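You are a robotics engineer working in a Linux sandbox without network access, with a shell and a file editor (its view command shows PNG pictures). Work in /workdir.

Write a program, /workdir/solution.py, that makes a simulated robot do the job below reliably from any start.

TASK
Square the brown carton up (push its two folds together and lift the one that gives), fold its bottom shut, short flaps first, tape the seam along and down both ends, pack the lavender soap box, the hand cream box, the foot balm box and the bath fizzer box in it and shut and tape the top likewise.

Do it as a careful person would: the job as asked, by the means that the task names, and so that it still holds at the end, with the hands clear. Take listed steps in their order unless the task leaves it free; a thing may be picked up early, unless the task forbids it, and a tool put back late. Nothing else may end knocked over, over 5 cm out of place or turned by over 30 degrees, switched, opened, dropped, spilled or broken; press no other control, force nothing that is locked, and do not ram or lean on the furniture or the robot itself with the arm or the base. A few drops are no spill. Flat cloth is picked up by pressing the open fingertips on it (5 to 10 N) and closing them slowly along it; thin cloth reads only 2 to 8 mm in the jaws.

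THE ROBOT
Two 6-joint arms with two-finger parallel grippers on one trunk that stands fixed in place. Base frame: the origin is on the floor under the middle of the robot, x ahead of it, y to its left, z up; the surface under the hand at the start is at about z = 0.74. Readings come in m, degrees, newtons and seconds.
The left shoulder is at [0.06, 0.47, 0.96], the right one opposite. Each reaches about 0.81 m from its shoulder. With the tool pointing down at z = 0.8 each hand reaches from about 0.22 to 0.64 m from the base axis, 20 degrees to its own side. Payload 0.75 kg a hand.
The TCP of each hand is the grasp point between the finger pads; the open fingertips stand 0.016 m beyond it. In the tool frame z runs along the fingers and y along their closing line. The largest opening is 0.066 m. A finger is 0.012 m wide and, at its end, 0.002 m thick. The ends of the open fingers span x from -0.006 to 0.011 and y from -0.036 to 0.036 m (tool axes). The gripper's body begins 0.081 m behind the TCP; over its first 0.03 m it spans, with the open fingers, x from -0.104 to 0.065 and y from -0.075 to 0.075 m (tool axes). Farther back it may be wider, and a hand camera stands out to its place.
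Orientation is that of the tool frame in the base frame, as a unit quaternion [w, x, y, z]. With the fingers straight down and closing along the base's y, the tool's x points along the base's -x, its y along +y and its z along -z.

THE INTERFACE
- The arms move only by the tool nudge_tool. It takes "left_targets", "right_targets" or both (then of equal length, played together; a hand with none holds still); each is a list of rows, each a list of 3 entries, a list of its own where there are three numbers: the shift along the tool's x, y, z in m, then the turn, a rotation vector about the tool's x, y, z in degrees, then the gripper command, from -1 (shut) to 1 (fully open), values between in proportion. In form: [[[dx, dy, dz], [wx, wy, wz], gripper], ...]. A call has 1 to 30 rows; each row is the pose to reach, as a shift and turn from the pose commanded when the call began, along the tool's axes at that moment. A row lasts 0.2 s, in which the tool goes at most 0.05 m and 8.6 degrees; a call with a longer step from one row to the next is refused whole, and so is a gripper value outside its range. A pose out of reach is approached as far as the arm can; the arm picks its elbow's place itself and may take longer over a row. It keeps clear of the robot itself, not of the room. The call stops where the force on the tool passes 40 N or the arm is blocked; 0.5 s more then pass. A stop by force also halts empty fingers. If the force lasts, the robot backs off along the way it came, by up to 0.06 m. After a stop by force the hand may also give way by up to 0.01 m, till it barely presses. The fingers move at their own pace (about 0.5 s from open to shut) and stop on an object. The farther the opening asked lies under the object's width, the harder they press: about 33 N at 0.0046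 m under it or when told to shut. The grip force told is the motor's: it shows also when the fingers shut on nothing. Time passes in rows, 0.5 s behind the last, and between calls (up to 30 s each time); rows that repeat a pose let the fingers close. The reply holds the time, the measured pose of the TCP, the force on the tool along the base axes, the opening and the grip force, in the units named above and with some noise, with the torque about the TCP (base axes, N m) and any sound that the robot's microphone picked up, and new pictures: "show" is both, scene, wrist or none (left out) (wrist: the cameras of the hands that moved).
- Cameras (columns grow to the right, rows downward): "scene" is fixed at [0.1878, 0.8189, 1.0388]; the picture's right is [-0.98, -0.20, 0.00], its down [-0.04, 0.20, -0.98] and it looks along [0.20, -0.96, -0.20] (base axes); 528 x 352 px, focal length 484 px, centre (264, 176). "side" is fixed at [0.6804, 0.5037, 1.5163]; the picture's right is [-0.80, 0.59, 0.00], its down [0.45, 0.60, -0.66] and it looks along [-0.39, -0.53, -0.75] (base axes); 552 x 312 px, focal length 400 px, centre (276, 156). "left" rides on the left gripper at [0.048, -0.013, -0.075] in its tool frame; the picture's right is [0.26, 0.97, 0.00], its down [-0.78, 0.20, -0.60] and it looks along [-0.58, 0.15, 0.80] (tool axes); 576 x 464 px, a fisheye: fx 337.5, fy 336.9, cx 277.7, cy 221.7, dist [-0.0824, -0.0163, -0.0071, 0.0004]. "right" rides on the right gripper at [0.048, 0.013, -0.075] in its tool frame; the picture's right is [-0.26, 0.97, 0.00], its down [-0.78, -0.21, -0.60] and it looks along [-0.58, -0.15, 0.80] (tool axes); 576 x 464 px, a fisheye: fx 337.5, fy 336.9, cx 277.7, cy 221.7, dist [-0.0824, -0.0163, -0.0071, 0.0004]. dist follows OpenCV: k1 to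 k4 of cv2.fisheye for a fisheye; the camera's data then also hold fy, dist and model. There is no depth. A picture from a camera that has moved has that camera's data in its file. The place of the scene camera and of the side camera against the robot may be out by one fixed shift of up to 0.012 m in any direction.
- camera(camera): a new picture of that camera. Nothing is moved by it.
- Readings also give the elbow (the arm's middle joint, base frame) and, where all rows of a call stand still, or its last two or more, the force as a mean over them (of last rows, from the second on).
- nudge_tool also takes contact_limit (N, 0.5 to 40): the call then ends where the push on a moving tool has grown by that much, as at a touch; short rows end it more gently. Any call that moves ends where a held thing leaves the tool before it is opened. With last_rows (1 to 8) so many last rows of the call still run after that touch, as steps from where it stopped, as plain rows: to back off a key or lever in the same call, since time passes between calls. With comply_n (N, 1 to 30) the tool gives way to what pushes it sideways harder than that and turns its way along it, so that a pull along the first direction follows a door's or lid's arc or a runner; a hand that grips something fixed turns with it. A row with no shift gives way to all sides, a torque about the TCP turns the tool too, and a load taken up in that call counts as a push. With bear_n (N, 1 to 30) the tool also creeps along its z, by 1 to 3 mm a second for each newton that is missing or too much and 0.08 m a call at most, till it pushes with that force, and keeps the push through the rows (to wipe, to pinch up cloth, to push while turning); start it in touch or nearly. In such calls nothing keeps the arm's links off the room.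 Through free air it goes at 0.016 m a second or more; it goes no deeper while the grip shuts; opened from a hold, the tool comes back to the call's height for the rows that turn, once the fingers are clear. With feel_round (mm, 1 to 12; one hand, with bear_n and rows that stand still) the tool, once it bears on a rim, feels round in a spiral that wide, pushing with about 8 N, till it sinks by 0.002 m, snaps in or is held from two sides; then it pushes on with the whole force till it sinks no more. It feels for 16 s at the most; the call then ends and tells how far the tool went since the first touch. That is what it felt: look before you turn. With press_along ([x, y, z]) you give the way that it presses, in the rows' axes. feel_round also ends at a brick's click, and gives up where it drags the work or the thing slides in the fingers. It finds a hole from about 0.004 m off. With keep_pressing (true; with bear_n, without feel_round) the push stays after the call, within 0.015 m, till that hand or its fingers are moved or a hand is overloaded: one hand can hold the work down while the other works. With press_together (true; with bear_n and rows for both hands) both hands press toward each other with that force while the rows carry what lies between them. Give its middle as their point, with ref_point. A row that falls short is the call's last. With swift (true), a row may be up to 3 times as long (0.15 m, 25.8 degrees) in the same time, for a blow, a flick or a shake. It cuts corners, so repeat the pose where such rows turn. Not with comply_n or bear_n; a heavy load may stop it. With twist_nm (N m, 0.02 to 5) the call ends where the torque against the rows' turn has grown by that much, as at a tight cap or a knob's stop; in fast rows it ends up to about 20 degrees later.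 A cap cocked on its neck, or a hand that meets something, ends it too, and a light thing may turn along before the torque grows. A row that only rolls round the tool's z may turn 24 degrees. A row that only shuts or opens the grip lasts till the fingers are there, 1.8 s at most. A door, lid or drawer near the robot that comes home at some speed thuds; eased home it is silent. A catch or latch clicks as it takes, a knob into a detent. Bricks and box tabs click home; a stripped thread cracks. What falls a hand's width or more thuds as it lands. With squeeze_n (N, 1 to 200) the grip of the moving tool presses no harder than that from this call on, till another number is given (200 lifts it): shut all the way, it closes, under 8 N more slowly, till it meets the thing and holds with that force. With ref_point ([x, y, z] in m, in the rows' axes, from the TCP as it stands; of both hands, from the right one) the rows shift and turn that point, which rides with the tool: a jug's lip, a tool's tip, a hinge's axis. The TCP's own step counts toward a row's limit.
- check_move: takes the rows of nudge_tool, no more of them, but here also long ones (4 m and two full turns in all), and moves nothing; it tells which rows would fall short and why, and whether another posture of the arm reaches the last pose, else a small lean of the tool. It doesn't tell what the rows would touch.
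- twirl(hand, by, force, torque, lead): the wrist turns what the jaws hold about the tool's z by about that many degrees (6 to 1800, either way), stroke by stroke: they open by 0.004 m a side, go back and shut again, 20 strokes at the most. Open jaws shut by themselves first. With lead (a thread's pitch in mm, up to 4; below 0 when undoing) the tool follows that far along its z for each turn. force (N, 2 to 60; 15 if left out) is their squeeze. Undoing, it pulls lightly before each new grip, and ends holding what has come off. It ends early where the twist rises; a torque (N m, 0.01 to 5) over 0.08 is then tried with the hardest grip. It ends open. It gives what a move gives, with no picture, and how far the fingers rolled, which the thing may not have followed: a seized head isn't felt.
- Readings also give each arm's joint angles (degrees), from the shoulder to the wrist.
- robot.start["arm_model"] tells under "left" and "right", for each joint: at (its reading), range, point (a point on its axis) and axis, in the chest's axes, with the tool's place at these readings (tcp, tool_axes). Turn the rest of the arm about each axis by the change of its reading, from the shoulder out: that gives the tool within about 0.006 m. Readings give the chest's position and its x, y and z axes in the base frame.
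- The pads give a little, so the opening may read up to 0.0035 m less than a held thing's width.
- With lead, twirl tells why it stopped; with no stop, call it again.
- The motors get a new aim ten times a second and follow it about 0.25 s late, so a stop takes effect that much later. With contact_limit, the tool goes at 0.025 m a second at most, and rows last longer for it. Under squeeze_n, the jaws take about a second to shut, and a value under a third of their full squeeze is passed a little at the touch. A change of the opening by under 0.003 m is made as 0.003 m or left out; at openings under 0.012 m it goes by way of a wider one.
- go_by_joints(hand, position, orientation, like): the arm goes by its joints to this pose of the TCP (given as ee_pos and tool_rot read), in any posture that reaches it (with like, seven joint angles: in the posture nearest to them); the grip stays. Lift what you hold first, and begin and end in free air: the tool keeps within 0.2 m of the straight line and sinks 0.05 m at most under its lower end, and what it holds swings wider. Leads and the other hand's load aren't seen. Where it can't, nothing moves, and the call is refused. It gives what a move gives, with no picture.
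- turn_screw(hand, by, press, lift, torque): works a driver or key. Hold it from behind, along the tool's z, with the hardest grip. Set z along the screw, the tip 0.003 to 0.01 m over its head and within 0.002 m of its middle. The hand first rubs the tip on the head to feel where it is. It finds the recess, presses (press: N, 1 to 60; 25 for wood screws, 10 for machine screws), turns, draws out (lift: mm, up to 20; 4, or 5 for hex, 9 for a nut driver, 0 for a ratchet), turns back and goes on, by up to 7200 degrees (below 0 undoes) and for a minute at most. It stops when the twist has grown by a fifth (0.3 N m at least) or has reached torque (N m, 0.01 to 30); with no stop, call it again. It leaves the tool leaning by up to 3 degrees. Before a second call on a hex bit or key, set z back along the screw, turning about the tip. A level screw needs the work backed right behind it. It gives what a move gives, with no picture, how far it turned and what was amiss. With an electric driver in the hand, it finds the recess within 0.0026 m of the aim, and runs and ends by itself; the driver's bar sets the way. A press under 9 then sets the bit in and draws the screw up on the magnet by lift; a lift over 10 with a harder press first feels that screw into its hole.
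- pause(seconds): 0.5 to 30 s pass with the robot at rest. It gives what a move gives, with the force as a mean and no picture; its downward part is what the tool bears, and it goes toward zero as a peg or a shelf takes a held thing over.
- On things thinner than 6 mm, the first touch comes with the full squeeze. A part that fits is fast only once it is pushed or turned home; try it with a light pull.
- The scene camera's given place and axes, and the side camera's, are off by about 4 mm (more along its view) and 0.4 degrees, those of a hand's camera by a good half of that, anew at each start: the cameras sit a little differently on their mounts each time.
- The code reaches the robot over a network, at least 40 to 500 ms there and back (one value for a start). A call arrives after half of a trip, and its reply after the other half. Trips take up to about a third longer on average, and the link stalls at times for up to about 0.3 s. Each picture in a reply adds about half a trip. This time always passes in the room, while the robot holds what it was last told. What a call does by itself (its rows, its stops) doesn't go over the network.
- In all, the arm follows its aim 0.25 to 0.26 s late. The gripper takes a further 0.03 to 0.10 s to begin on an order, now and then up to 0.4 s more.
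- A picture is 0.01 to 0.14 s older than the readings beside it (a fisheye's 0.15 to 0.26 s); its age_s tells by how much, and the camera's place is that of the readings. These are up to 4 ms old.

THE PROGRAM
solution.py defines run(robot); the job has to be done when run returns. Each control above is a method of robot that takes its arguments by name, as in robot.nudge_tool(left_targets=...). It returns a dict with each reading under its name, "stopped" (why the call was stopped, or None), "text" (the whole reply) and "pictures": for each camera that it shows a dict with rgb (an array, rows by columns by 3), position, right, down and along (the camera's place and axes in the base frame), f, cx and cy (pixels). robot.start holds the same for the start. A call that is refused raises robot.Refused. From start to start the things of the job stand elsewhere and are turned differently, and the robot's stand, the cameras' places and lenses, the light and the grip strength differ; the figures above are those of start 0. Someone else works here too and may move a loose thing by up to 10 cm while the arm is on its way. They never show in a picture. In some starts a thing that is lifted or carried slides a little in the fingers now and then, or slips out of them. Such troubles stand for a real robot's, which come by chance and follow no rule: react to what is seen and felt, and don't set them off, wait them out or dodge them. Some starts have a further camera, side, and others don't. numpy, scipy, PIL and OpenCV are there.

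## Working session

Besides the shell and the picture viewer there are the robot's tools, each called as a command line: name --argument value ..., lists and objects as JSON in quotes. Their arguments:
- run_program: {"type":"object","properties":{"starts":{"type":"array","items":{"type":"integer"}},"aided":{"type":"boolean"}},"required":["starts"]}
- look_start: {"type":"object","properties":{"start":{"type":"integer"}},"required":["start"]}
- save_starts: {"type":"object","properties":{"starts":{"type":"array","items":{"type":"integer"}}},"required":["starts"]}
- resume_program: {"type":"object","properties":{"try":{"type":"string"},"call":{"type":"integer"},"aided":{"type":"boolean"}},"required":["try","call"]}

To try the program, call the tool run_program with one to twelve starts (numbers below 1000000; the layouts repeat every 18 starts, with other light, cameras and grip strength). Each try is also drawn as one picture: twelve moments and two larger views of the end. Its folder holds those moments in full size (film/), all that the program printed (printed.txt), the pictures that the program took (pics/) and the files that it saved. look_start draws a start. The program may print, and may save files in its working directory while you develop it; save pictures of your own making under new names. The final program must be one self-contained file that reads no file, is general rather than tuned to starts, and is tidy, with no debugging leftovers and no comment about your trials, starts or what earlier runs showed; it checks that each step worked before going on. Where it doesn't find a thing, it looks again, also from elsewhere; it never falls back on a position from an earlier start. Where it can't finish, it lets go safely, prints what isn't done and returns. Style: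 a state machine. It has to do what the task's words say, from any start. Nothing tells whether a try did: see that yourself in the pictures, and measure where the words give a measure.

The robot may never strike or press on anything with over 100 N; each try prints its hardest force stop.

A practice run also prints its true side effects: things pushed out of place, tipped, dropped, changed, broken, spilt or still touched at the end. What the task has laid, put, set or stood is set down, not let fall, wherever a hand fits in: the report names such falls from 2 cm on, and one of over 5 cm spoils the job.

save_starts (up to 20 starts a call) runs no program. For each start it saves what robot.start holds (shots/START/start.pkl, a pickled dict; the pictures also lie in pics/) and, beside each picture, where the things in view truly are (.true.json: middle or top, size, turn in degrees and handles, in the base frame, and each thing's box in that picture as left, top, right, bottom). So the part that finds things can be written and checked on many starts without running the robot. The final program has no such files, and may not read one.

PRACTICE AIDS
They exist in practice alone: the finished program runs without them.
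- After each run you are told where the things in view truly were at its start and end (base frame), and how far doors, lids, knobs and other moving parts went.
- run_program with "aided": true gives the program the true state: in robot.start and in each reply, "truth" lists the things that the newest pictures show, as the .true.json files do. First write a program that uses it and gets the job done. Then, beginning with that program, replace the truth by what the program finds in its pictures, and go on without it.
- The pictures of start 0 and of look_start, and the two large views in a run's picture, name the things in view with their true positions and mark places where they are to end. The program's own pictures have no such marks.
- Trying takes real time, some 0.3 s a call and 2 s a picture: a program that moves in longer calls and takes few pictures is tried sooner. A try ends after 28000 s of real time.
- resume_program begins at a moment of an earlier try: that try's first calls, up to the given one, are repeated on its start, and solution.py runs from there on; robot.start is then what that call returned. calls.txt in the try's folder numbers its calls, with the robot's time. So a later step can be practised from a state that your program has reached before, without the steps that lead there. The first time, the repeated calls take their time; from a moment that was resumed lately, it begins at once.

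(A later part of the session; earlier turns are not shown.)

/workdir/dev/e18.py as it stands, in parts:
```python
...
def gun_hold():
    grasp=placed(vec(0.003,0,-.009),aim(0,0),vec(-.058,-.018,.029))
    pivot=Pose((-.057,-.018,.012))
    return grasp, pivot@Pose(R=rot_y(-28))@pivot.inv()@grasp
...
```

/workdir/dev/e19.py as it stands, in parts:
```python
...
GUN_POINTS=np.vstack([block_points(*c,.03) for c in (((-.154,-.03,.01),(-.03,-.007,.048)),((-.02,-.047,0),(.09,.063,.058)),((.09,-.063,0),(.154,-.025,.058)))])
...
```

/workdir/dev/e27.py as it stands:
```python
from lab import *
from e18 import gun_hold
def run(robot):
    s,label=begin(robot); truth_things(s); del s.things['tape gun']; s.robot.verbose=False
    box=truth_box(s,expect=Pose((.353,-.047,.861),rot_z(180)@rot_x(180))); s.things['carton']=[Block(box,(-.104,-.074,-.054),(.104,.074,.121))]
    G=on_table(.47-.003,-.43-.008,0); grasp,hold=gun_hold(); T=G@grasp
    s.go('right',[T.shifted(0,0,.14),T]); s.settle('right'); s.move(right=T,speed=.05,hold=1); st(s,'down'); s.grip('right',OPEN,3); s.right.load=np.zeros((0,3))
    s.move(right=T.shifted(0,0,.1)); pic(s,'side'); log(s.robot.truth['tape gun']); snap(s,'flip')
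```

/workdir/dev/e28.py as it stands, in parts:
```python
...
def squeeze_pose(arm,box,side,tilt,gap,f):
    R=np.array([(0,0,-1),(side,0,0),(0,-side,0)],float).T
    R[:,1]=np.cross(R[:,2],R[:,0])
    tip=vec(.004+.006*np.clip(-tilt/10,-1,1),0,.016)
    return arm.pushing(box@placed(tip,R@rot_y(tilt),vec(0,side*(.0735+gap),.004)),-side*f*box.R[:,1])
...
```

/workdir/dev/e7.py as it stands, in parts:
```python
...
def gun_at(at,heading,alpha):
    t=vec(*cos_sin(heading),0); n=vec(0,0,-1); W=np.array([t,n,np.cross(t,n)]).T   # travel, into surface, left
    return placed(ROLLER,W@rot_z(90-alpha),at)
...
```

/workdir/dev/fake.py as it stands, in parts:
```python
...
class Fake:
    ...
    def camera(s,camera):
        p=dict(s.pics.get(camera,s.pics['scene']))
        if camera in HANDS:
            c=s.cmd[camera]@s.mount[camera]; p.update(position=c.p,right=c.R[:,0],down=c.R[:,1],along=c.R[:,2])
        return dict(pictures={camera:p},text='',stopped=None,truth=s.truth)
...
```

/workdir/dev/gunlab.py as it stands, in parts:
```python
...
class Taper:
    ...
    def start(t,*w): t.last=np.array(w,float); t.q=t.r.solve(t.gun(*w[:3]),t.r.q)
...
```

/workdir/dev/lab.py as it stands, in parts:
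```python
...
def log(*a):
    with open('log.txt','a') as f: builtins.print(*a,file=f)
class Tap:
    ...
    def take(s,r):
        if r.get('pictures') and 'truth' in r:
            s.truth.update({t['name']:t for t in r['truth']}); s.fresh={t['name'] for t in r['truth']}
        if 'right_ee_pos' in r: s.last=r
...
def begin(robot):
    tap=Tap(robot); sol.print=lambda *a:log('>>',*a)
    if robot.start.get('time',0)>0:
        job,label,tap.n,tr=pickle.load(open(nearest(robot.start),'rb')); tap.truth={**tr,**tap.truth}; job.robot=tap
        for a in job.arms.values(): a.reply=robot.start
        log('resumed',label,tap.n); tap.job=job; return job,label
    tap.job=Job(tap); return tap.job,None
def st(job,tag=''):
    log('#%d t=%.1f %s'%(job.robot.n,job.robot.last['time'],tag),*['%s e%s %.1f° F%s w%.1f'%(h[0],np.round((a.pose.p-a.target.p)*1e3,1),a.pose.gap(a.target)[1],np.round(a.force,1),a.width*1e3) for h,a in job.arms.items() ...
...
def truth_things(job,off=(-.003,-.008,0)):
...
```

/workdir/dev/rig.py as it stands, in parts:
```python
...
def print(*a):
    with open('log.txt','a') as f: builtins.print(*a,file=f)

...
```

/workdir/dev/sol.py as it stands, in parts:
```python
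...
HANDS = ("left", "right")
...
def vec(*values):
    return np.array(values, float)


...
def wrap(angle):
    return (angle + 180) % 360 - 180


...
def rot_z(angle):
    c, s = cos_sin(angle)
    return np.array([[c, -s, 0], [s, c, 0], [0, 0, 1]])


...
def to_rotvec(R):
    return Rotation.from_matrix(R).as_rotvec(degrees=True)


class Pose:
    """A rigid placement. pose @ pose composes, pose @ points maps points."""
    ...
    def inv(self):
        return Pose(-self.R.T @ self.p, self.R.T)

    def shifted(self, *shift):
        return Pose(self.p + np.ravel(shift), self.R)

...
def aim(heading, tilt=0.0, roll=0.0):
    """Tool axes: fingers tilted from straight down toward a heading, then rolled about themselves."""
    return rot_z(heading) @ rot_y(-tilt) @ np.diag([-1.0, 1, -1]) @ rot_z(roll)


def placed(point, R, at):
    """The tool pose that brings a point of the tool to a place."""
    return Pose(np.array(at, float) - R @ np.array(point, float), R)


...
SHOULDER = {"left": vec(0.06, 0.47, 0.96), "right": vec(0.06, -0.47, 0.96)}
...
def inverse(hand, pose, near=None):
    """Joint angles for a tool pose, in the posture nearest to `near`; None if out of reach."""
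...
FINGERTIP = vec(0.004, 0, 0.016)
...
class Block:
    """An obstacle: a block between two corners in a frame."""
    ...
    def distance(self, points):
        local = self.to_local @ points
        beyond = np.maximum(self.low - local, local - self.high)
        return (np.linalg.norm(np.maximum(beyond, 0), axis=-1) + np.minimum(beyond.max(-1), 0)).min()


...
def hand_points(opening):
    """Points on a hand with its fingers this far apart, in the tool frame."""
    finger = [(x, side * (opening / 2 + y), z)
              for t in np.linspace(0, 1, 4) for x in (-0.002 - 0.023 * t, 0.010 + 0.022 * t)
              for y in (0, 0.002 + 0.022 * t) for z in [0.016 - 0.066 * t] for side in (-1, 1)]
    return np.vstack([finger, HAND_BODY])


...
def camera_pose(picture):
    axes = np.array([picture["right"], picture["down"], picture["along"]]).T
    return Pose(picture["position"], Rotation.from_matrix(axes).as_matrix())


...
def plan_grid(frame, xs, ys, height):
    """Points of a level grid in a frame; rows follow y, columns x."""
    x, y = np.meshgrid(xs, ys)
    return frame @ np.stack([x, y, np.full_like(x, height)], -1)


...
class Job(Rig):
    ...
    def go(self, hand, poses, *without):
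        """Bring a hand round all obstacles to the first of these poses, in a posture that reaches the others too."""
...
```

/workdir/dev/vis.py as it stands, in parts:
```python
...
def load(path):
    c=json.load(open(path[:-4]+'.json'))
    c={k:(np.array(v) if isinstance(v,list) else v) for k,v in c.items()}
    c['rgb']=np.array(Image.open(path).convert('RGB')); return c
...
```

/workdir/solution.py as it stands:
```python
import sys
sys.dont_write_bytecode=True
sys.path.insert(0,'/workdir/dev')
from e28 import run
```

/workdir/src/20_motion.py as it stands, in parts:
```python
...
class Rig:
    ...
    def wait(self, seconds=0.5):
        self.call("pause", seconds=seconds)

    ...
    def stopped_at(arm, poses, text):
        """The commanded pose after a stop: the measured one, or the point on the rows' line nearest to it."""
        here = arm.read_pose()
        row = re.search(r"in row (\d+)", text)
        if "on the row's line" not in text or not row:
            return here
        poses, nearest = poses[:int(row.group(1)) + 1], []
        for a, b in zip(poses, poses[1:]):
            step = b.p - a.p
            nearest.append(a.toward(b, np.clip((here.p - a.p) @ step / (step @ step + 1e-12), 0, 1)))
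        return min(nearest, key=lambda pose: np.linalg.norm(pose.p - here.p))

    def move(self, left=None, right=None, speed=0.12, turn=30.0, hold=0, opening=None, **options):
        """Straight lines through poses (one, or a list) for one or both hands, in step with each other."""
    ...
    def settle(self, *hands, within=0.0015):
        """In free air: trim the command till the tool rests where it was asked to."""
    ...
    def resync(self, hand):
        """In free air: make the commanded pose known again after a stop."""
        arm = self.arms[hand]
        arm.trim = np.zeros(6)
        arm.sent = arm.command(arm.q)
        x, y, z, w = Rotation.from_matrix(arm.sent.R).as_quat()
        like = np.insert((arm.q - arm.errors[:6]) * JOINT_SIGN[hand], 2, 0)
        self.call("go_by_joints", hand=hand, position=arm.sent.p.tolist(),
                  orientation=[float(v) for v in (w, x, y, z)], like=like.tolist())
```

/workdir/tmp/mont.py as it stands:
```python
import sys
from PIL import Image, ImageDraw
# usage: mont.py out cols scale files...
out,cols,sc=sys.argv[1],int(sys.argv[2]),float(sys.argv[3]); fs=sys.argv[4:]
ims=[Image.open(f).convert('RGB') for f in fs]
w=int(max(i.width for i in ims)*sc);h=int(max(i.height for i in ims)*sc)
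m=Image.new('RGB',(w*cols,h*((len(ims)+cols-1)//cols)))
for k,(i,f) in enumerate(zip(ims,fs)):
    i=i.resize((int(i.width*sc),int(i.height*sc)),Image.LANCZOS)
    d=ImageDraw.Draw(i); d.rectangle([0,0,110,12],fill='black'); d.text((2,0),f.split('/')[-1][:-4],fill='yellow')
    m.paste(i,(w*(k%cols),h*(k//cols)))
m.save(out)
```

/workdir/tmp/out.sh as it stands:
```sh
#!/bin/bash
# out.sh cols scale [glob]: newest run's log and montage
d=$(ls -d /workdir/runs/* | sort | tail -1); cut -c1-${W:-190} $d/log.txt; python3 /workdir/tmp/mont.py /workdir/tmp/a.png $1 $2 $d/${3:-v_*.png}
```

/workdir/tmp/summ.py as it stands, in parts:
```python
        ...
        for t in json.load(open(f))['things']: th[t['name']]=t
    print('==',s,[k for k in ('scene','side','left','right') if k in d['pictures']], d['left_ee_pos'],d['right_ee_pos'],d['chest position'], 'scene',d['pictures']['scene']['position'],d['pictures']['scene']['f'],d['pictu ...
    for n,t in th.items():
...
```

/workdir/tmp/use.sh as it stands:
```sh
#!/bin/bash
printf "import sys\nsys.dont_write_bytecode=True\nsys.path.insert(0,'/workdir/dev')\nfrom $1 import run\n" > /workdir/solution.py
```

View /workdir/tmp/a.png

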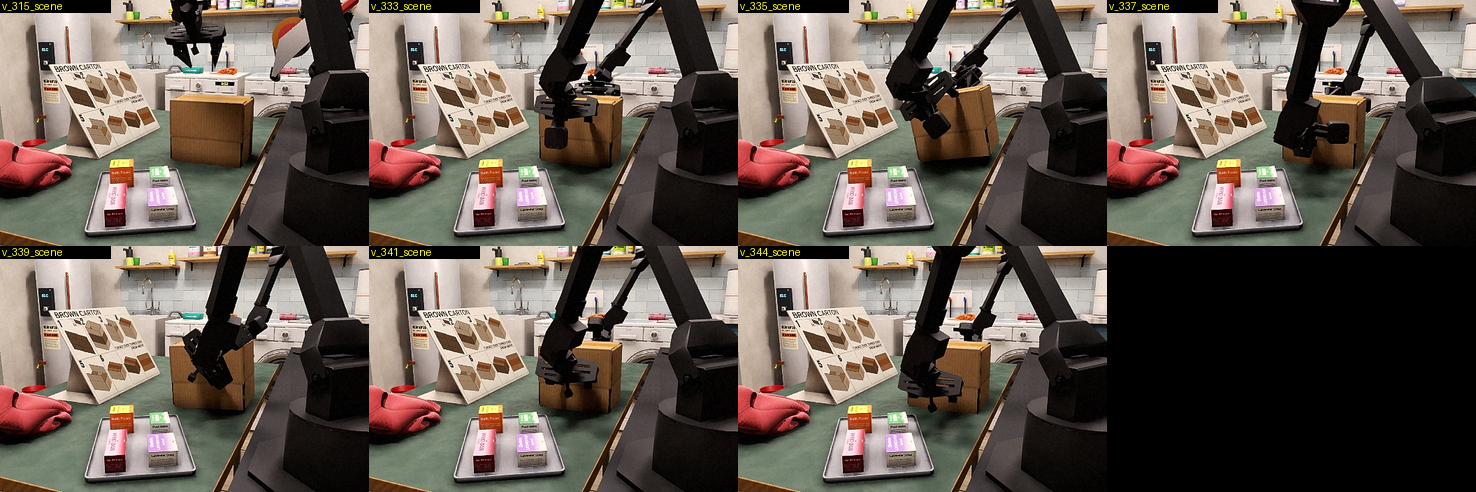

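```bash
cd /workdir; cut -c1-150 runs/028_start1/log.txt | grep -v "^   !" | head -8; cat > dev/e29.py <<'F'
from lab import *
from e28 import squeeze_pose
def run(robot):
    s,label=begin(robot); truth_things(s); s.robot.verbose=False
    box=s.box; s.things['carton']=[Block(box,(-.104,-.074,-.054),(.104,.074,.121))]
    side={h:np.sign(box.R[1,1])*k for h,k in zip(HANDS,(1,-1))}
    def hand(h,lift,tilt,gap=0,f=0): return squeeze_pose(s.arms[h],box.shifted(0,0,lift),side[h],tilt,gap,f)
    def both(*w,**k): s.move(*[hand(h,*w) for h in HANDS],**k)
    def T(tag):
        s.robot.camera(camera='side'); t=s.robot.truth; log(tag,'t=%.1f'%s.robot.last['time'],{n[13:]:(t[n]['centre'][2],t[n].get('tilt')) for n in s.robot.fresh if n.endswith('wall') or n=='brown carton'})
    for h in HANDS: s.go(h,[hand(h,0,-30,.03),hand(h,0,0)])
    s.settle(*HANDS)
    for tilt,F in ((-30,8),(-30,18),(0,8),(0,18)):
        both(0,tilt,.01); both(0,tilt,0,F,speed=.03,hold=1); st(s,'squeezed %d %d'%(tilt,F))
        both(.022,tilt,0,F,speed=.08); T('  lifted'); st(s); s.wait(1); T('  later'); s.wait(3); T('  later')
        both(0,tilt,0,F*.5,speed=.04); both(0,tilt,.01)
F
python3 dev/fake.py e29 624.4 | tail -3; tmp/use.sh e29
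```

```text
resumed turn 93
#99 t=222.0 on top l e[-1.  -2.4 -3.2] 0.6° F[ 4.4 -1.8  0.6] w65.8 r e[ 2.2 10.1 26.2] 3.8° F[ 4.2  5.2 24.1] w63.6
#100 t=223.8 dragged l e[-1.1 -2.5 -3.2] 0.6° F[ 3.9 -1.6  0.6] w65.8 r e[23.2 -9.6 27.7] 4.4° F[ 8.5  0.  18.4] w64.7
   box#103 [ 0.441 -0.068  0.814] yaw -110.2 up [-0.014 -1.     0.003] rms 1.2 bbf=0 btf=0 bw=92 fbf=1 lbf=0 ltf=0 lw=87 rbf=0 rtf=0 rw=87
[  82.915   42.15   108.485 -106.867   81.367   62.635]
#115 t=246.8 pinched l e[-0.8 -2.5 -0.6] 0.4° F[-0.3  0.4 -1.2] w65.8 r e[ 0.2 -1.3 -1.1] 0.9° F[ 0.8  2.9 -0.6] w2.6
#116 t=249.6  l e[-0.8 -2.5 -0.6] 0.4° F[ 0.9  0.  -1. ] w65.8 r e[-3.1 -5.4 -5.5] 0.8° F[ 0.3 -0.1 -4.2] w2.4
   box#117 [ 0.415 -0.082  0.871] yaw -104.6 up [-0.017 -0.854 -0.52 ] rms 1.3 bbf=0 btf=0 bw=92 fbf=1 lbf=0 ltf=0 lw=87 rbf=0 rtf=0 rw=87
dry run ok, 65 s
```

resume_program --try "043_start1" --call 323 --aided true

```text
start 1: the program ran to its end; ended at 706 s after 47 calls; force stops 0; side effects: none; picture: runs/044_start1/film.png
truly, at the start (base frame, m): brown carton middle [0.446, -0.038, 0.742], turned -105.0 degrees; lavender soap box middle [0.355, 0.338, 0.759], turned -62.0 degrees; brown carton inside top [0.403, -0.027, 0.813], turned -105.0 degrees; hand cream box middle [0.432, 0.373, 0.761], turned -62.0 degrees; foot balm box middle [0.416, 0.214, 0.758], turned -62.0 degrees; bath fizzer box middle [0.494, 0.247, 0.769], turned -62.0 degrees; brown carton left bottom flap middle [0.374, 0.012, 0.748], turned to 0.0 degrees (shut 90.0, open 0.0); brown carton front bottom flap middle [0.362, -0.016, 0.742], turned to 0.0 degrees (shut 90.0, open 0.0); brown carton left wall middle [0.454, -0.009, 0.748], turned to 2.0 degrees (shut 90.0, open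 0.0); brown carton back bottom flap middle [0.327, -0.152, 0.751], turned to 0.0 degrees (shut 90.0, open 0.0); brown carton back wall middle [0.41, -0.174, 0.751], turned to 178.0 degrees (shut 90.0, open 0.0); brown carton right bottom flap middle [0.323, -0.182, 0.744], turned to -0.0 degrees (shut 90.0, open 0.0); brown carton left top flap middle [0.533, -0.03, 0.748], turned to 0.0 degrees (shut 90.0, open 0.0); brown carton front top flap middle [0.529, -0.06, 0.742], turned to 0.0 degrees (shut 90.0, open 0.0); brown carton right wall middle [0.402, -0.203, 0.744], turned to 2.0 degrees (shut 90.0, open 0.0); brown carton back top flap middle [0.494, -0.196, 0.751], turned to 0.0 degrees (shut 90.0, open 0.0)
truly, at the end (base frame, m): brown carton middle [0.369, 0.04, 0.861], turned -180.0 degrees; lavender soap box middle [0.361, 0.324, 0.759], turned -60.0 degrees; brown carton inside top [0.369, -0.032, 0.906], turned -180.0 degrees; hand cream box middle [0.438, 0.361, 0.761], turned -60.0 degrees; foot balm box middle [0.425, 0.202, 0.758], turned -60.0 degrees; bath fizzer box middle [0.503, 0.237, 0.769], turned -60.0 degrees; brown carton back wall middle [0.367, -0.104, 0.861], turned to 91.2 degrees (shut 90.0, open 0.0); brown carton back bottom flap middle [0.367, -0.068, 0.912], turned to 90.5 degrees (shut 90.0, open 0.0); brown carton back top flap middle [0.367, -0.104, 0.775], turned to 0.1 degrees (shut 90.0, open 0.0); brown carton front bottom flap middle [0.369, 0.004, 0.912], turned to 90.8 degrees (shut 90.0, open 0.0); brown carton front top flap middle [0.369, 0.039, 0.775], turned to 1.3 degrees (shut 90.0, open 0.0); brown carton right bottom flap middle [0.302, -0.033, 0.903], turned to 98.4 degrees (shut 90.0, open 0.0); brown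 carton right wall middle [0.266, -0.032, 0.861], turned to 88.8 degrees (shut 90.0, open 0.0); brown carton left bottom flap middle [0.435, -0.031, 0.902], turned to 99.3 degrees (shut 90.0, open 0.0); brown carton left wall middle [0.47, -0.032, 0.861], turned to 88.8 degrees (shut 90.0, open 0.0); brown carton right top flap middle [0.266, -0.032, 0.779], turned to 0.0 degrees (shut 90.0, open 0.0)
truly, parts that move: brown carton left bottom flap turns from 90 (shut) to 0 (open) degrees: 0 at the start, 0 to 102.1 on the way, 99.3 at the end; brown carton front bottom flap turns from 90 (shut) to 0 (open) degrees: 0 at the start, 0 to 91 on the way, 90.8 at the end; brown carton left wall turns from 90 (shut) to 0 (open) degrees: 2 at the start, 2 to 88.9 on the way, 88.8 at the end; brown carton back bottom flap turns from 90 (shut) to 0 (open) degrees: 0 at the start, 0 to 90.6 on the way, 90.5 at the end; brown carton back wall turns from 90 (shut) to 0 (open) degrees: 178 at the start, 91.1 to 178 on the way, 91.2 at the end; brown carton right bottom flap turns from 90 (shut) to 0 (open) degrees: -0 at the start, -0 to 98.5 on the way, 98.4 at the end; brown carton left top flap turns from 90 (shut) to 0 (open) degrees: 0 at the start, 0 to 0 on the way, -0 at the end; brown carton front top flap turns from 90 (shut) to 0 (open) degrees: 0 at the start, 0 to 1.7 on the way, 1.3 at the end
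```

```bash
cd /workdir; W=170 tmp/out.sh 4 0.7 2>/dev/null
```

```text
resumed flip 323
#332 t=650.9 squeezed -30 8 l e[ 7.5 11.2 -6.6] 1.8° F[-2.  11.8  1. ] w66.0 r e[  8.6 -11.4  -4.5] 1.9° F[ -3.6 -11.8   2.1] w65.8
  lifted t=652.1 {'left wall': (0.861, None), 'back wall': (0.861, None), '': (0.861, 90), 'right wall': (0.861, None)}
#334 t=652.1  l e[  7.9  10.5 -11.7] 2.0° F[ 0.9  7.8 -4. ] w66.0 r e[  9.  -12.2  -6.5] 2.0° F[ 0.8 -7.6 -3.2] w65.8
  later t=654.3 {'left wall': (0.861, None), 'back wall': (0.861, None), '': (0.861, 90), 'right wall': (0.861, None)}
  later t=658.5 {'left wall': (0.862, None), 'back wall': (0.862, None), '': (0.861, 90), 'right wall': (0.862, None)}
#342 t=665.5 squeezed -30 18 l e[27.  24.5 -9.1] 4.0° F[-2.4 23.4  2.3] w66.0 r e[ 23.6 -28.5  -7.7] 4.0° F[ -3.  -22.2   0.7] w65.8
  lifted t=666.7 {'left wall': (0.861, None), 'back wall': (0.861, None), '': (0.861, 90), 'right wall': (0.861, None)}
#344 t=666.7  l e[ 26.8  24.2 -15.6] 4.1° F[ 0.4 18.1 -4.2] w66.0 r e[ 22.4 -27.7 -12.4] 4.0° F[  0.2 -19.5  -5.4] w65.8
  later t=669.0 {'left wall': (0.861, None), 'back wall': (0.861, None), '': (0.861, 90), 'right wall': (0.861, None)}
  later t=673.2 {'left wall': (0.861, None), 'back wall': (0.861, None), '': (0.862, 90), 'right wall': (0.861, None)}
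#352 t=680.5 squeezed 0 8 l e[11.6  9.4  0.3] 1.8° F[-3.7 17.2  7.7] w66.0 r e[ 12.5 -11.2   0.4] 2.3° F[ -5.  -15.    7.6] w65.8
  lifted t=681.7 {'left wall': (0.876, None), 'back wall': (0.877, None), '': (0.874, 89), 'right wall': (0.876, None)}
#354 t=681.7  l e[13.   9.2 -8.5] 2.4° F[ 2.2  9.1 -6.1] w66.0 r e[ 13.2 -12.3  -6. ] 2.7° F[  2.4 -10.3  -6.1] w65.8
  later t=684.0 {'left wall': (0.876, None), 'back wall': (0.878, None), '': (0.874, 89), 'right wall': (0.876, None)}
  later t=688.2 {'left wall': (0.876, None), 'back wall': (0.878, None), '': (0.875, 89), 'right wall': (0.877, None)}
#362 t=695.2 squeezed 0 18 l e[24.  19.7 -4.8] 3.8° F[-4.8 29.2  3. ] w66.0 r e[ 29.1 -27.7  -0.7] 5.2° F[ -2.  -26.9   2. ] w65.6
  lifted t=696.4 {'left wall': (0.875, None), 'back wall': (0.876, None), '': (0.875, 90), 'right wall': (0.876, None)}
#364 t=696.4  l e[ 25.2  19.8 -12.9] 3.9° F[ 1.6 21.3 -6.1] w66.0 r e[ 30.7 -27.6  -7.5] 5.4° F[  4.2 -22.5  -6.1] w65.3
  later t=698.7 {'left wall': (0.876, None), 'back wall': (0.877, None), '': (0.876, 90), 'right wall': (0.877, None)}
  later t=702.9 {'left wall': (0.876, None), 'back wall': (0.877, None), '': (0.876, 90), 'right wall': (0.877, None)}
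```

```bash
cd /workdir
python3 - <<'F'
from PIL import Image
o=Image.new('RGB',(1104,624+352))
import glob
o.paste(Image.open('runs/039_start1/v_313_side.png').resize((1104,624),Image.LANCZOS),(0,0))
o.paste(Image.open('runs/039_start1/v_302_scene_x115z-60.png'),(0,624))
o.paste(Image.open(sorted(glob.glob('runs/039_start1/film/*'))[8]).resize((552,352)),(540,624))
o.save('tmp/a.png')
F
grep -h -i "robot itself\|own body\|robot's\|blocked\|falls short\|fell short" runs/0[23]*/log.txt | cut -c1-260 | sort | uniq | head
```

```text
   ! 302 right hand out of reach, approached as far as the arm can: row 3 (row 3: the arm would meet the robot's body; short by 0.005 m and 0.0 degrees)
```

View /workdir/tmp/a.png

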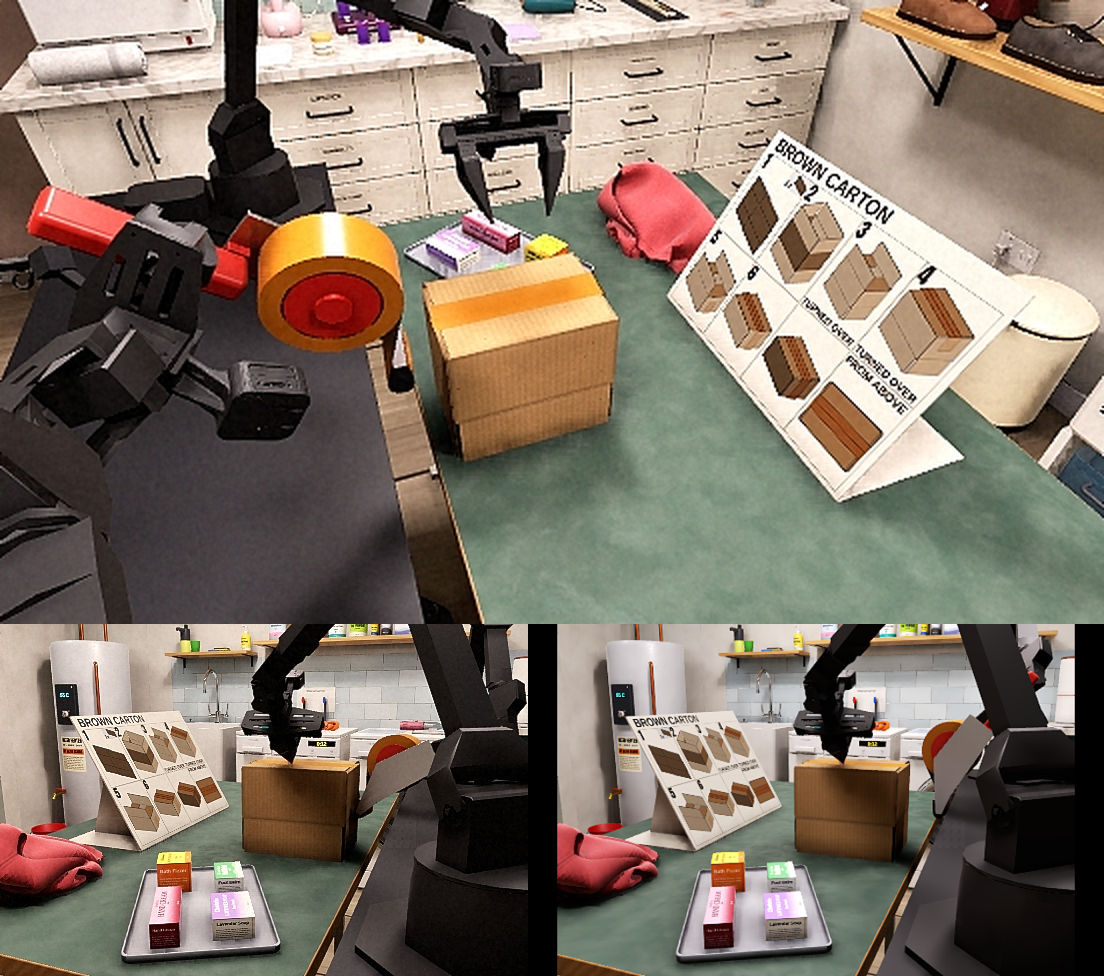

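```bash
cd /workdir; cat > dev/e30.py <<'F'
from lab import *
def run(robot):
    s,label=begin(robot); s.robot.verbose=False; a=s.right; s.robot.job=None
    def probe(poses):
        rows=[[p.p.tolist(),to_rotvec(p.R).tolist(),1] for p in (a.sent.inv()@p for p in poses)]
        t=robot.check_move(right_targets=rows)['text']; return t
    for x,y in ((.05,-.15),(.10,-.1),(.14,-.1),(.16,-.1),(.18,-.1),(.20,-.1),(-.05,-.1),(-.15,-.15)):
        zs=np.arange(.90,.759,-.005)
        t=probe([placed(FINGERTIP,aim(0),(x,y,z)) for z in zs]); m=re.search(r'row (\d+)',t)
        log(x,y,m and zs[int(m.group(1))-1],t[:160].replace('\n',' | '))
    for y in (-.15,-.3,-.4):
        xs=np.arange(.30,.1,-.008); t=probe([placed(FINGERTIP,aim(0),(x,y,.9)) for x in xs]); m=re.search(r'row (\d+)',t); log('y',y,m and xs[int(m.group(1))-1],t[:160].replace('\n',' | '))
F
tmp/use.sh e30
python3 - <<'F'
import pickle,numpy as np,cv2,sys
sys.path.insert(0,'dev'); from sol import *
tiles=[]
for k in range(18):
    st=pickle.load(open(f'shots/{k}/start.pkl','rb')); p=st['pictures']['scene']; c=camera_pose(p)
    g=plan_grid(Pose(),np.arange(.75,.05,-.003),np.arange(.55,-.75,-.004),.74).transpose(1,0,2)
    q=c.inv()@g; u=(q[...,:2]/q[...,2:]*p['f']+(p['cx'],p['cy'])).astype(np.float32); u[q[...,2]<.05]=-9
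    im=cv2.remap(np.asarray(p['rgb']),u[...,0],u[...,1],cv2.INTER_LINEAR)
    for x in (.2,.3): im[int((.75-x)/.003),::4]=(255,0,255)
    cv2.putText(im,'%d %s'%(k,np.round(p['position'],2)),(3,14),0,.45,(255,255,0)); tiles.append(im)
    print(k,np.round(st['chest position'],3),np.round(p['position'],2),'side' in st['pictures'] and np.round(st['pictures']['side']['position'],2))
tiles+=[tiles[0]*0]*2
cv2.imwrite('tmp/a.png',np.vstack([np.hstack(tiles[i:i+5]) for i in range(0,20,5)])[...,::-1])
F
```

```text
0 [-0.   -0.    0.96] [0.19 0.82 1.04] [0.68 0.5  1.52]
1 [-0.   -0.    0.96] [0.11 0.89 1.05] [ 0.19 -0.64  1.4 ]
2 [ 0.   -0.    0.96] [ 0.21 -0.98  1.17] [-0.12  0.27  1.65]
3 [ 0.   -0.    0.96] [-0.51  0.65  1.33] [ 0.14 -0.45  1.61]
4 [-0.    0.    0.96] [0.54 0.05 1.74] [-0.14  0.46  1.32]
5 [0.   0.   0.96] [0.27 0.65 1.11] [ 0.15 -0.84  1.33]
6 [-0.   -0.    0.96] [ 0.25 -0.89  1.04] [-0.17  0.47  1.42]
7 [-0.    0.    0.96] [0.08 1.12 1.33] [ 0.81 -0.61  1.43]
8 [ 0.   -0.    0.96] [-0.05 -1.13  1.27] [ 0.4  -0.64  1.58]
9 [-0.    0.    0.96] [ 0.09 -0.29  1.7 ] [0.41 0.59 1.37]
10 [0.   0.   0.96] [ 0.09 -0.06  1.68] [ 0.02 -0.71  1.32]
11 [-0.    0.    0.96] [ 0.38 -0.89  1.15] [ 0.07 -1.11  2.12]
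12 [ 0.   -0.    0.96] [-0.3  -0.52  1.27] [0.22 1.02 1.52]
13 [0.   0.   0.96] [ 0.52 -0.23  1.72] [-0.03  0.32  1.55]
14 [0.   0.   0.96] [ 0.08 -0.18  1.76] [ 0.06 -0.8   1.37]
15 [-0.   -0.    0.96] [ 0.02 -1.12  1.16] [-0.13  0.56  1.9 ]
16 [-0.   -0.    0.96] [-0.24 -1.47  1.55] [ 0.17 -0.83  1.35]
17 [-0.   -0.    0.96] [ 0.1  -0.09  1.72] [ 0.04 -0.76  1.37]
```

run_program --starts '[1]' --aided true

```text
start 1: the program ran to its end; ended at 4 s after 11 calls; force stops 0; side effects: none; picture: runs/045_start1/film.png
truly, at the start (base frame, m): brown carton middle [0.446, -0.038, 0.742], turned -105.0 degrees; lavender soap box middle [0.355, 0.338, 0.759], turned -62.0 degrees; brown carton inside top [0.403, -0.027, 0.813], turned -105.0 degrees; hand cream box middle [0.432, 0.373, 0.761], turned -62.0 degrees; foot balm box middle [0.416, 0.214, 0.758], turned -62.0 degrees; bath fizzer box middle [0.494, 0.247, 0.769], turned -62.0 degrees; brown carton left bottom flap middle [0.374, 0.012, 0.748], turned to 0.0 degrees (shut 90.0, open 0.0); brown carton front bottom flap middle [0.362, -0.016, 0.742], turned to 0.0 degrees (shut 90.0, open 0.0); brown carton left wall middle [0.454, -0.009, 0.748], turned to 2.0 degrees (shut 90.0, open 0.0); brown carton back bottom flap middle [0.327, -0.152, 0.751], turned to 0.0 degrees (shut 90.0, open 0.0); brown carton back wall middle [0.41, -0.174, 0.751], turned to 178.0 degrees (shut 90.0, open 0.0); brown carton right bottom flap middle [0.323, -0.182, 0.744], turned to -0.0 degrees (shut 90.0, open 0.0); brown carton left top flap middle [0.533, -0.03, 0.748], turned to 0.0 degrees (shut 90.0, open 0.0); brown carton front top flap middle [0.529, -0.06, 0.742], turned to 0.0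 degrees (shut 90.0, open 0.0); brown carton right wall middle [0.402, -0.203, 0.744], turned to 2.0 degrees (shut 90.0, open 0.0); brown carton back top flap middle [0.494, -0.196, 0.751], turned to 0.0 degrees (shut 90.0, open 0.0)
truly, at the end (base frame, m): brown carton middle [0.446, -0.038, 0.742], turned -105.0 degrees; lavender soap box middle [0.355, 0.338, 0.759], turned -62.0 degrees; brown carton inside top [0.403, -0.027, 0.813], turned -105.0 degrees; hand cream box middle [0.432, 0.373, 0.761], turned -62.0 degrees; foot balm box middle [0.416, 0.214, 0.758], turned -62.0 degrees; bath fizzer box middle [0.494, 0.247, 0.769], turned -62.0 degrees; brown carton left bottom flap middle [0.374, 0.012, 0.748], turned to 0.0 degrees (shut 90.0, open 0.0); brown carton front bottom flap middle [0.362, -0.016, 0.742], turned to 0.0 degrees (shut 90.0, open 0.0); brown carton left wall middle [0.454, -0.009, 0.748], turned to 2.0 degrees (shut 90.0, open 0.0); brown carton back bottom flap middle [0.327, -0.152, 0.751], turned to 0.0 degrees (shut 90.0, open 0.0); brown carton back wall middle [0.41, -0.174, 0.751], turned to 178.0 degrees (shut 90.0, open 0.0); brown carton right bottom flap middle [0.323, -0.182, 0.744], turned to -0.0 degrees (shut 90.0, open 0.0); brown carton left top flap middle [0.533, -0.03, 0.748], turned to 0.0 degrees (shut 90.0, open 0.0); brown carton front top flap middle [0.529, -0.06, 0.742], turned to 0.0 degrees (shut 90.0, open 0.0); brown carton right wall middle [0.402, -0.203, 0.744], turned to 2.0 degrees (shut 90.0, open 0.0); brown carton back top flap middle [0.494, -0.196, 0.751], turned to 0.0 degrees (shut 90.0, open 0.0)
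truly, parts that move: brown carton left bottom flap turns from 90 (shut) to 0 (open) degrees: 0 at the start, 0 to 0 on the way, 0 at the end; brown carton front bottom flap turns from 90 (shut) to 0 (open) degrees: 0 at the start, 0 to 0 on the way, 0 at the end; brown carton left wall turns from 90 (shut) to 0 (open) degrees: 2 at the start, 2 to 2 on the way, 2 at the end; brown carton back bottom flap turns from 90 (shut) to 0 (open) degrees: 0 at the start, 0 to 0 on the way, 0 at the end; brown carton back wall turns from 90 (shut) to 0 (open) degrees: 178 at the start, 178 to 178 on the way, 178 at the end; brown carton right bottom flap turns from 90 (shut) to 0 (open) degrees: -0 at the start, -0 to -0 on the way, -0 at the end; brown carton left top flap turns from 90 (shut) to 0 (open) degrees: 0 at the start, 0 to 0 on the way, 0 at the end; brown carton front top flap turns from 90 (shut) to 0 (open) degrees: 0 at the start, 0 to 0 on the way, 0 at the end
```

```bash
cd /workdir; cut -c1-220 $(ls -d runs/* | tail -1)/log.txt
```

```text
0.05 -0.15 0.825 right hand would fall short: row 16, 17, 18, 19, 20, 21, 22, 23, 24, 25, 26, 27, 28, 29 (row 16: the arm would meet the robot's body; short by 0.008 m and 0.0 d
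0.1 -0.1 0.825 right hand would fall short: row 16, 17, 18, 19, 20, 21, 22, 23, 24, 25, 26, 27, 28, 29 (row 16: the arm would meet the robot's body; short by 0.006 m and 0.0 d
0.14 -0.1 0.825 right hand would fall short: row 16, 17, 18, 19, 20, 21, 22, 23, 24, 25, 26, 27, 28, 29 (row 16: the arm would meet the robot's body; short by 0.006 m and 0.0 d
0.16 -0.1 0.825 right hand would fall short: row 16, 17, 18, 19, 20, 21, 22, 23, 24, 25, 26, 27, 28, 29 (row 16: the arm would meet the robot's body; short by 0.006 m and 0.0 d
0.18 -0.1 0.825 right hand would fall short: row 16, 17, 18, 19, 20, 21, 22, 23, 24, 25, 26, 27, 28, 29 (row 16: the arm would meet the robot's body; short by 0.003 m and 0.0 d
0.2 -0.1 None every row is in reach
-0.05 -0.1 0.83 right hand would fall short: row 15, 16, 17, 18, 19, 20, 21, 22, 23, 24, 25, 26, 27, 28, 29 (row 15: the arm would meet the robot's body; short by 0.003 m and 0
-0.15 -0.15 0.83 right hand would fall short: row 15, 16, 17, 18, 19, 20, 21, 22, 23, 24, 25, 26, 27, 28, 29 (row 15: the arm would meet the robot's body; short by 0.005 m and 0
y -0.15 None every row is in reach
y -0.3 None every row is in reach
y -0.4 0.14799999999999985 right hand would fall short: row 20, 21, 22, 23, 24, 25 (row 20: the arm would meet the robot's body; short by 0.008 m and 0.0 degrees; no clear posture reaches
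```

View /workdir/tmp/a.png

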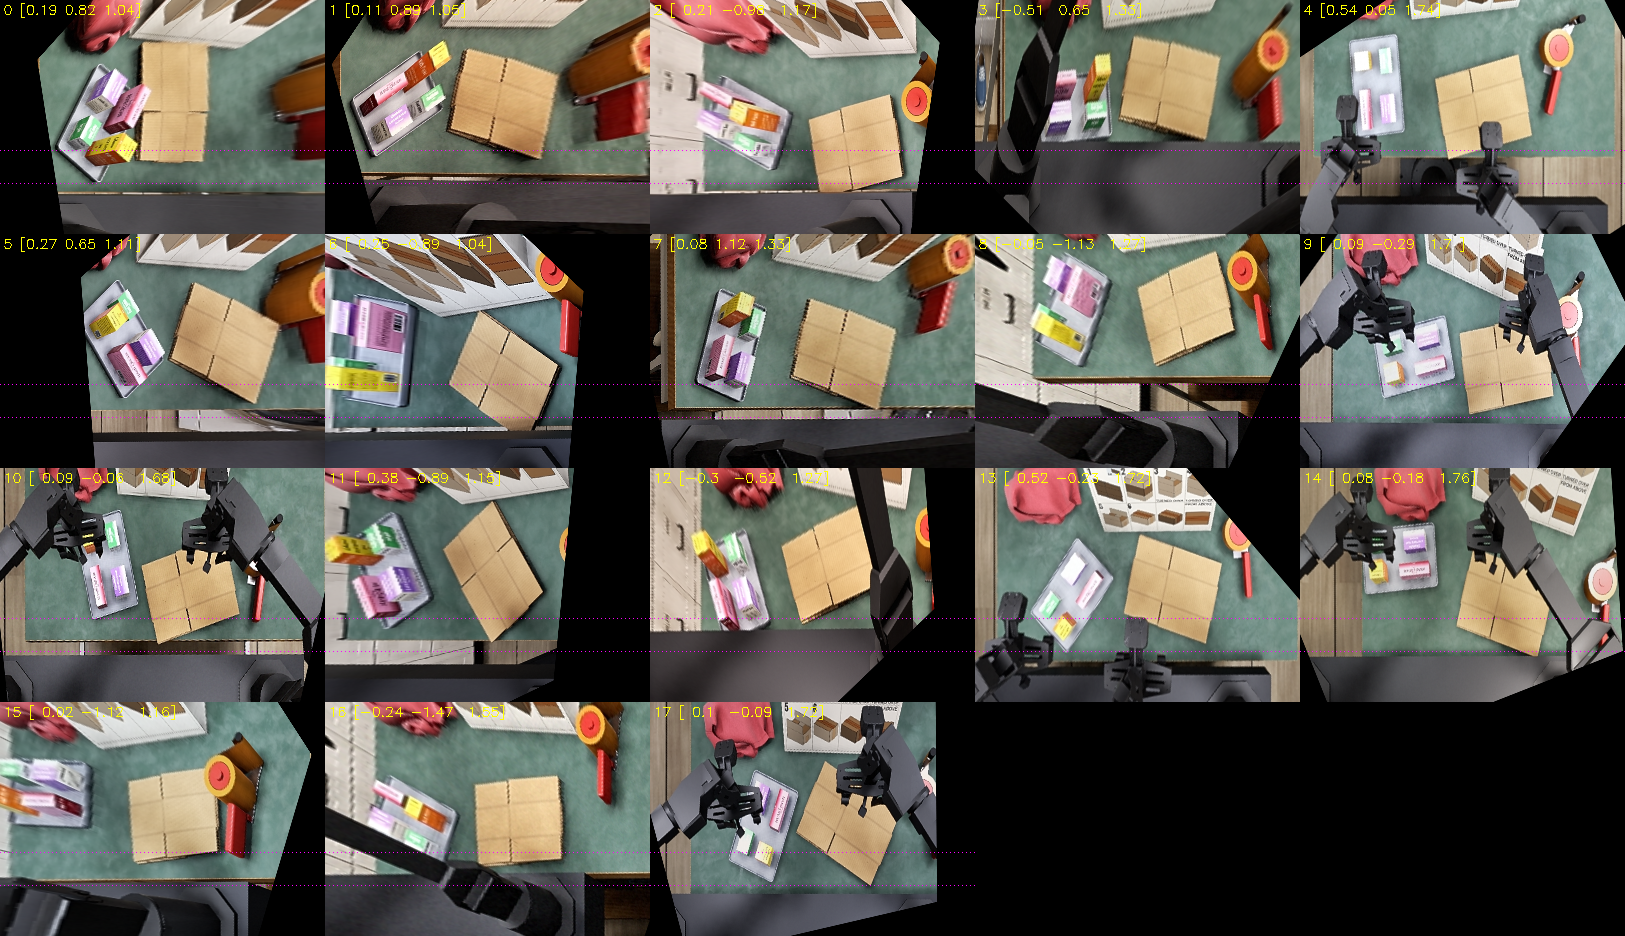

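```bash
cd /workdir
cat > tmp/scan1.py <<'F'
import sys; sys.path.insert(0,'/workdir/dev')
from lab import *
from e7 import gun_at
from e18 import gun_hold
from e19 import GUN_POINTS
hold=gun_hold()[1]; pts=np.vstack([hand_points(.022),hold.inv()@GUN_POINTS])
ST=Block(Pose(),(-.4,-.62,0),(.18,.62,.83))
def stroke(U,p0,p1,p2):
    way=[(-.135,-.04,p0),(-.115,-.04,p0),(-.115,0,p0),(-.09,.015,(p0+p1)/2),(-.05,.015,p1),(0,.015,p1),(.05,.015,p1),(.08,.015,(2*p1+p2)/3),(.1,.015,(p1+2*p2)/3),(.12,.005,p2),(.115,-.015,p2),(.115,-.03,-45),(.14,-.03,-45)]
    way=[np.array(a)+(np.array(b)-a)*t for a,b in zip(way,way[1:]) for t in (0,.5)]
    return [gun_at(U@vec(x,0,z),U.yaw,p)@hold for x,z,p in way]
def score(U):
    best=(-99,'')
    for p0,p1 in ((0,-20),(20,-20),(-5,-45)):
        P=stroke(U,p0,p1,-68); q=inverse('right',P[0]); 
        if q is None: continue
        for near in (q,np.r_[q[:3],wrap(q[3]+180),-q[4],wrap(q[5]+180)]):
            Q=[]
            for p in P:
                near=inverse('right',p,near)
                if near is None: break
                Q.append(near)
            else:
                Q=np.array(Q); m=dict(s=np.abs(Q[:,4]).min(),j=min(map(joint_margin,Q))+5,r=Q[:,2].min()-15,p=15+1e3*min(ST.distance(p@pts) for p in P[-8:]),b=15+1e3*(min(np.hypot(*(p@pts[:-len(GUN_POINTS)]-SHOULDER['right'])[:,:2].T).min() for p in P[-8:])-.11))
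                k=min(m,key=m.get); best=max(best,(m[k],k))
    return best
for h in (.9115,.8445):
  for T in (120,135,150,165,180,195):
    print('h',h,'T',T,' y=',np.arange(.05,-.31,-.05))
    for x in (.48,.44,.40,.36,.32):
        print('   x %.2f '%x,' '.join('%4s'%('%d%s'%s if s[0]>0 else '.') for s in (score(Pose((x,y,h),rot_z(T))) for y in np.arange(.05,-.31,-.05))))
F
python3 tmp/scan1.py > tmp/o.txt; paste <(head -36 tmp/o.txt | cut -c1-62 | awk '{printf "%-62s\n",$0}') <(tail -36 tmp/o.txt | cut -c1-62)
```

```text
h 0.9115 T 120  y= [ 0.05  0.   -0.05 -0.1  -0.15 -0.2  -0.25 	h 0.8445 T 120  y= [ 0.05  0.   -0.05 -0.1  -0.15 -0.2  -0.25 
   x 0.48     .    .    .    .    .    .    .    .            	   x 0.48     .    .    .    .   5s    .   9s   1s
   x 0.44     .    .    .    .    .    .    .    .            	   x 0.44     .    .    .    .   3s   5s   7s   5s
   x 0.40     .    .    .    .    .    .    .    .            	   x 0.40     .    .    .    .    .   9s   3s   9s
   x 0.36     .    .    .    .    .    .    .    .            	   x 0.36     .    .    .    .   4s  11s   5s  14s
   x 0.32     .    .    .    .  10s    .    .    .            	   x 0.32     .    .    .    .   9s    .  11s  12s
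h 0.9115 T 135  y= [ 0.05  0.   -0.05 -0.1  -0.15 -0.2  -0.25 	h 0.8445 T 135  y= [ 0.05  0.   -0.05 -0.1  -0.15 -0.2  -0.25 
   x 0.48     .    .    .    .    .    .    .   9s            	   x 0.48     .    .    .    .    .   4s   6s   3s
   x 0.44     .    .    .    .    .    .    .   8s            	   x 0.44     .    .    .    .   6s   1s   9s    .
   x 0.40     .    .    .    .    .    .    .    .            	   x 0.40     .    .    .    .   8s   4s   6s   5s
   x 0.36     .    .    .    .    .    .    .    .            	   x 0.36     .    .   3s   6s   6s   9s   2s   9s
   x 0.32     .    .    .    .    .    .    .    .            	   x 0.32     .    .    .  10s   5s   9s  10s  12s
h 0.9115 T 150  y= [ 0.05  0.   -0.05 -0.1  -0.15 -0.2  -0.25 	h 0.8445 T 150  y= [ 0.05  0.   -0.05 -0.1  -0.15 -0.2  -0.25 
   x 0.48     .    .    .    .   8s   2s   1s   0s            	   x 0.48     .    .   5s   2s   5s   2s   4s   6s
   x 0.44     .    .    .    .   7s   7s   1s   2s            	   x 0.44     .    .   6s   6s   5s   6s   2s   7s
   x 0.40     .    .    .    .    .   8s   5s    .            	   x 0.40     .    .   3s   5s   7s    .   8s    .
   x 0.36     .    .    .    .    .    .  12s    .            	   x 0.36     .    .   6s   0s   6s   6s   7s  14s
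   x 0.32     .    .    .    .    .    .    .    .            	   x 0.32     .    .   8s   6s   1s   9s   2s  11p
h 0.9115 T 165  y= [ 0.05  0.   -0.05 -0.1  -0.15 -0.2  -0.25 	h 0.8445 T 165  y= [ 0.05  0.   -0.05 -0.1  -0.15 -0.2  -0.25 
   x 0.48     .    .   1s   2s   7s   5s   7s    .            	   x 0.48     .   7s   5s   6s    .    .    .    .
   x 0.44     .    .   0s    .   2s   2s   4s    .            	   x 0.44    5s   6s   0s   4s   8s    .  11s    .
   x 0.40     .    .   5s   2s    .   1s    .    .            	   x 0.40    2s   6s   5s   2s   3s   8s   1s    .
   x 0.36     .    .   8s   7s   2s   2s    .    .            	   x 0.36    5s   3s   3s   5s   5s   2s  12s    .
   x 0.32     .    .    .   7s  10s   5s    .    .            	   x 0.32    7s   7s   6s    .   4s   9p    .    .
h 0.9115 T 180  y= [ 0.05  0.   -0.05 -0.1  -0.15 -0.2  -0.25 	h 0.8445 T 180  y= [ 0.05  0.   -0.05 -0.1  -0.15 -0.2  -0.25 
   x 0.48     .    .    .    .    .    .    .    .            	   x 0.48     .    .    .    .    .    .    .    .
   x 0.44     .    .    .    .    .    .    .    .            	   x 0.44     .    .    .    .    .    .    .    .
   x 0.40     .    .   4s   4s   5s    .    .    .            	   x 0.40     .    .    .    .    .    .    .    .
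   x 0.36    1s    .   1s   8s   4s    .    .    .            	   x 0.36    5s   7s   7s    .   8s    .    .    .
   x 0.32     .   2s   1s   0s    .    .    .    .            	   x 0.32    1s   1s   4s   8s   5s    .    .    .
h 0.9115 T 195  y= [ 0.05  0.   -0.05 -0.1  -0.15 -0.2  -0.25 	h 0.8445 T 195  y= [ 0.05  0.   -0.05 -0.1  -0.15 -0.2  -0.25 
   x 0.48     .    .    .    .    .    .    .    .            	   x 0.48     .    .    .    .    .    .    .    .
   x 0.44     .    .    .    .    .    .    .    .            	   x 0.44     .    .    .    .    .    .    .    .
   x 0.40     .    .    .    .    .    .    .    .            	   x 0.40     .    .    .    .    .    .    .    .
   x 0.36     .    .    .    .    .    .    .    .            	   x 0.36     .    .    .    .    .    .    .    .
   x 0.32     .    .   7s   3s    .    .    .    .            	   x 0.32     .    .    .    .    .    .    .    .
```

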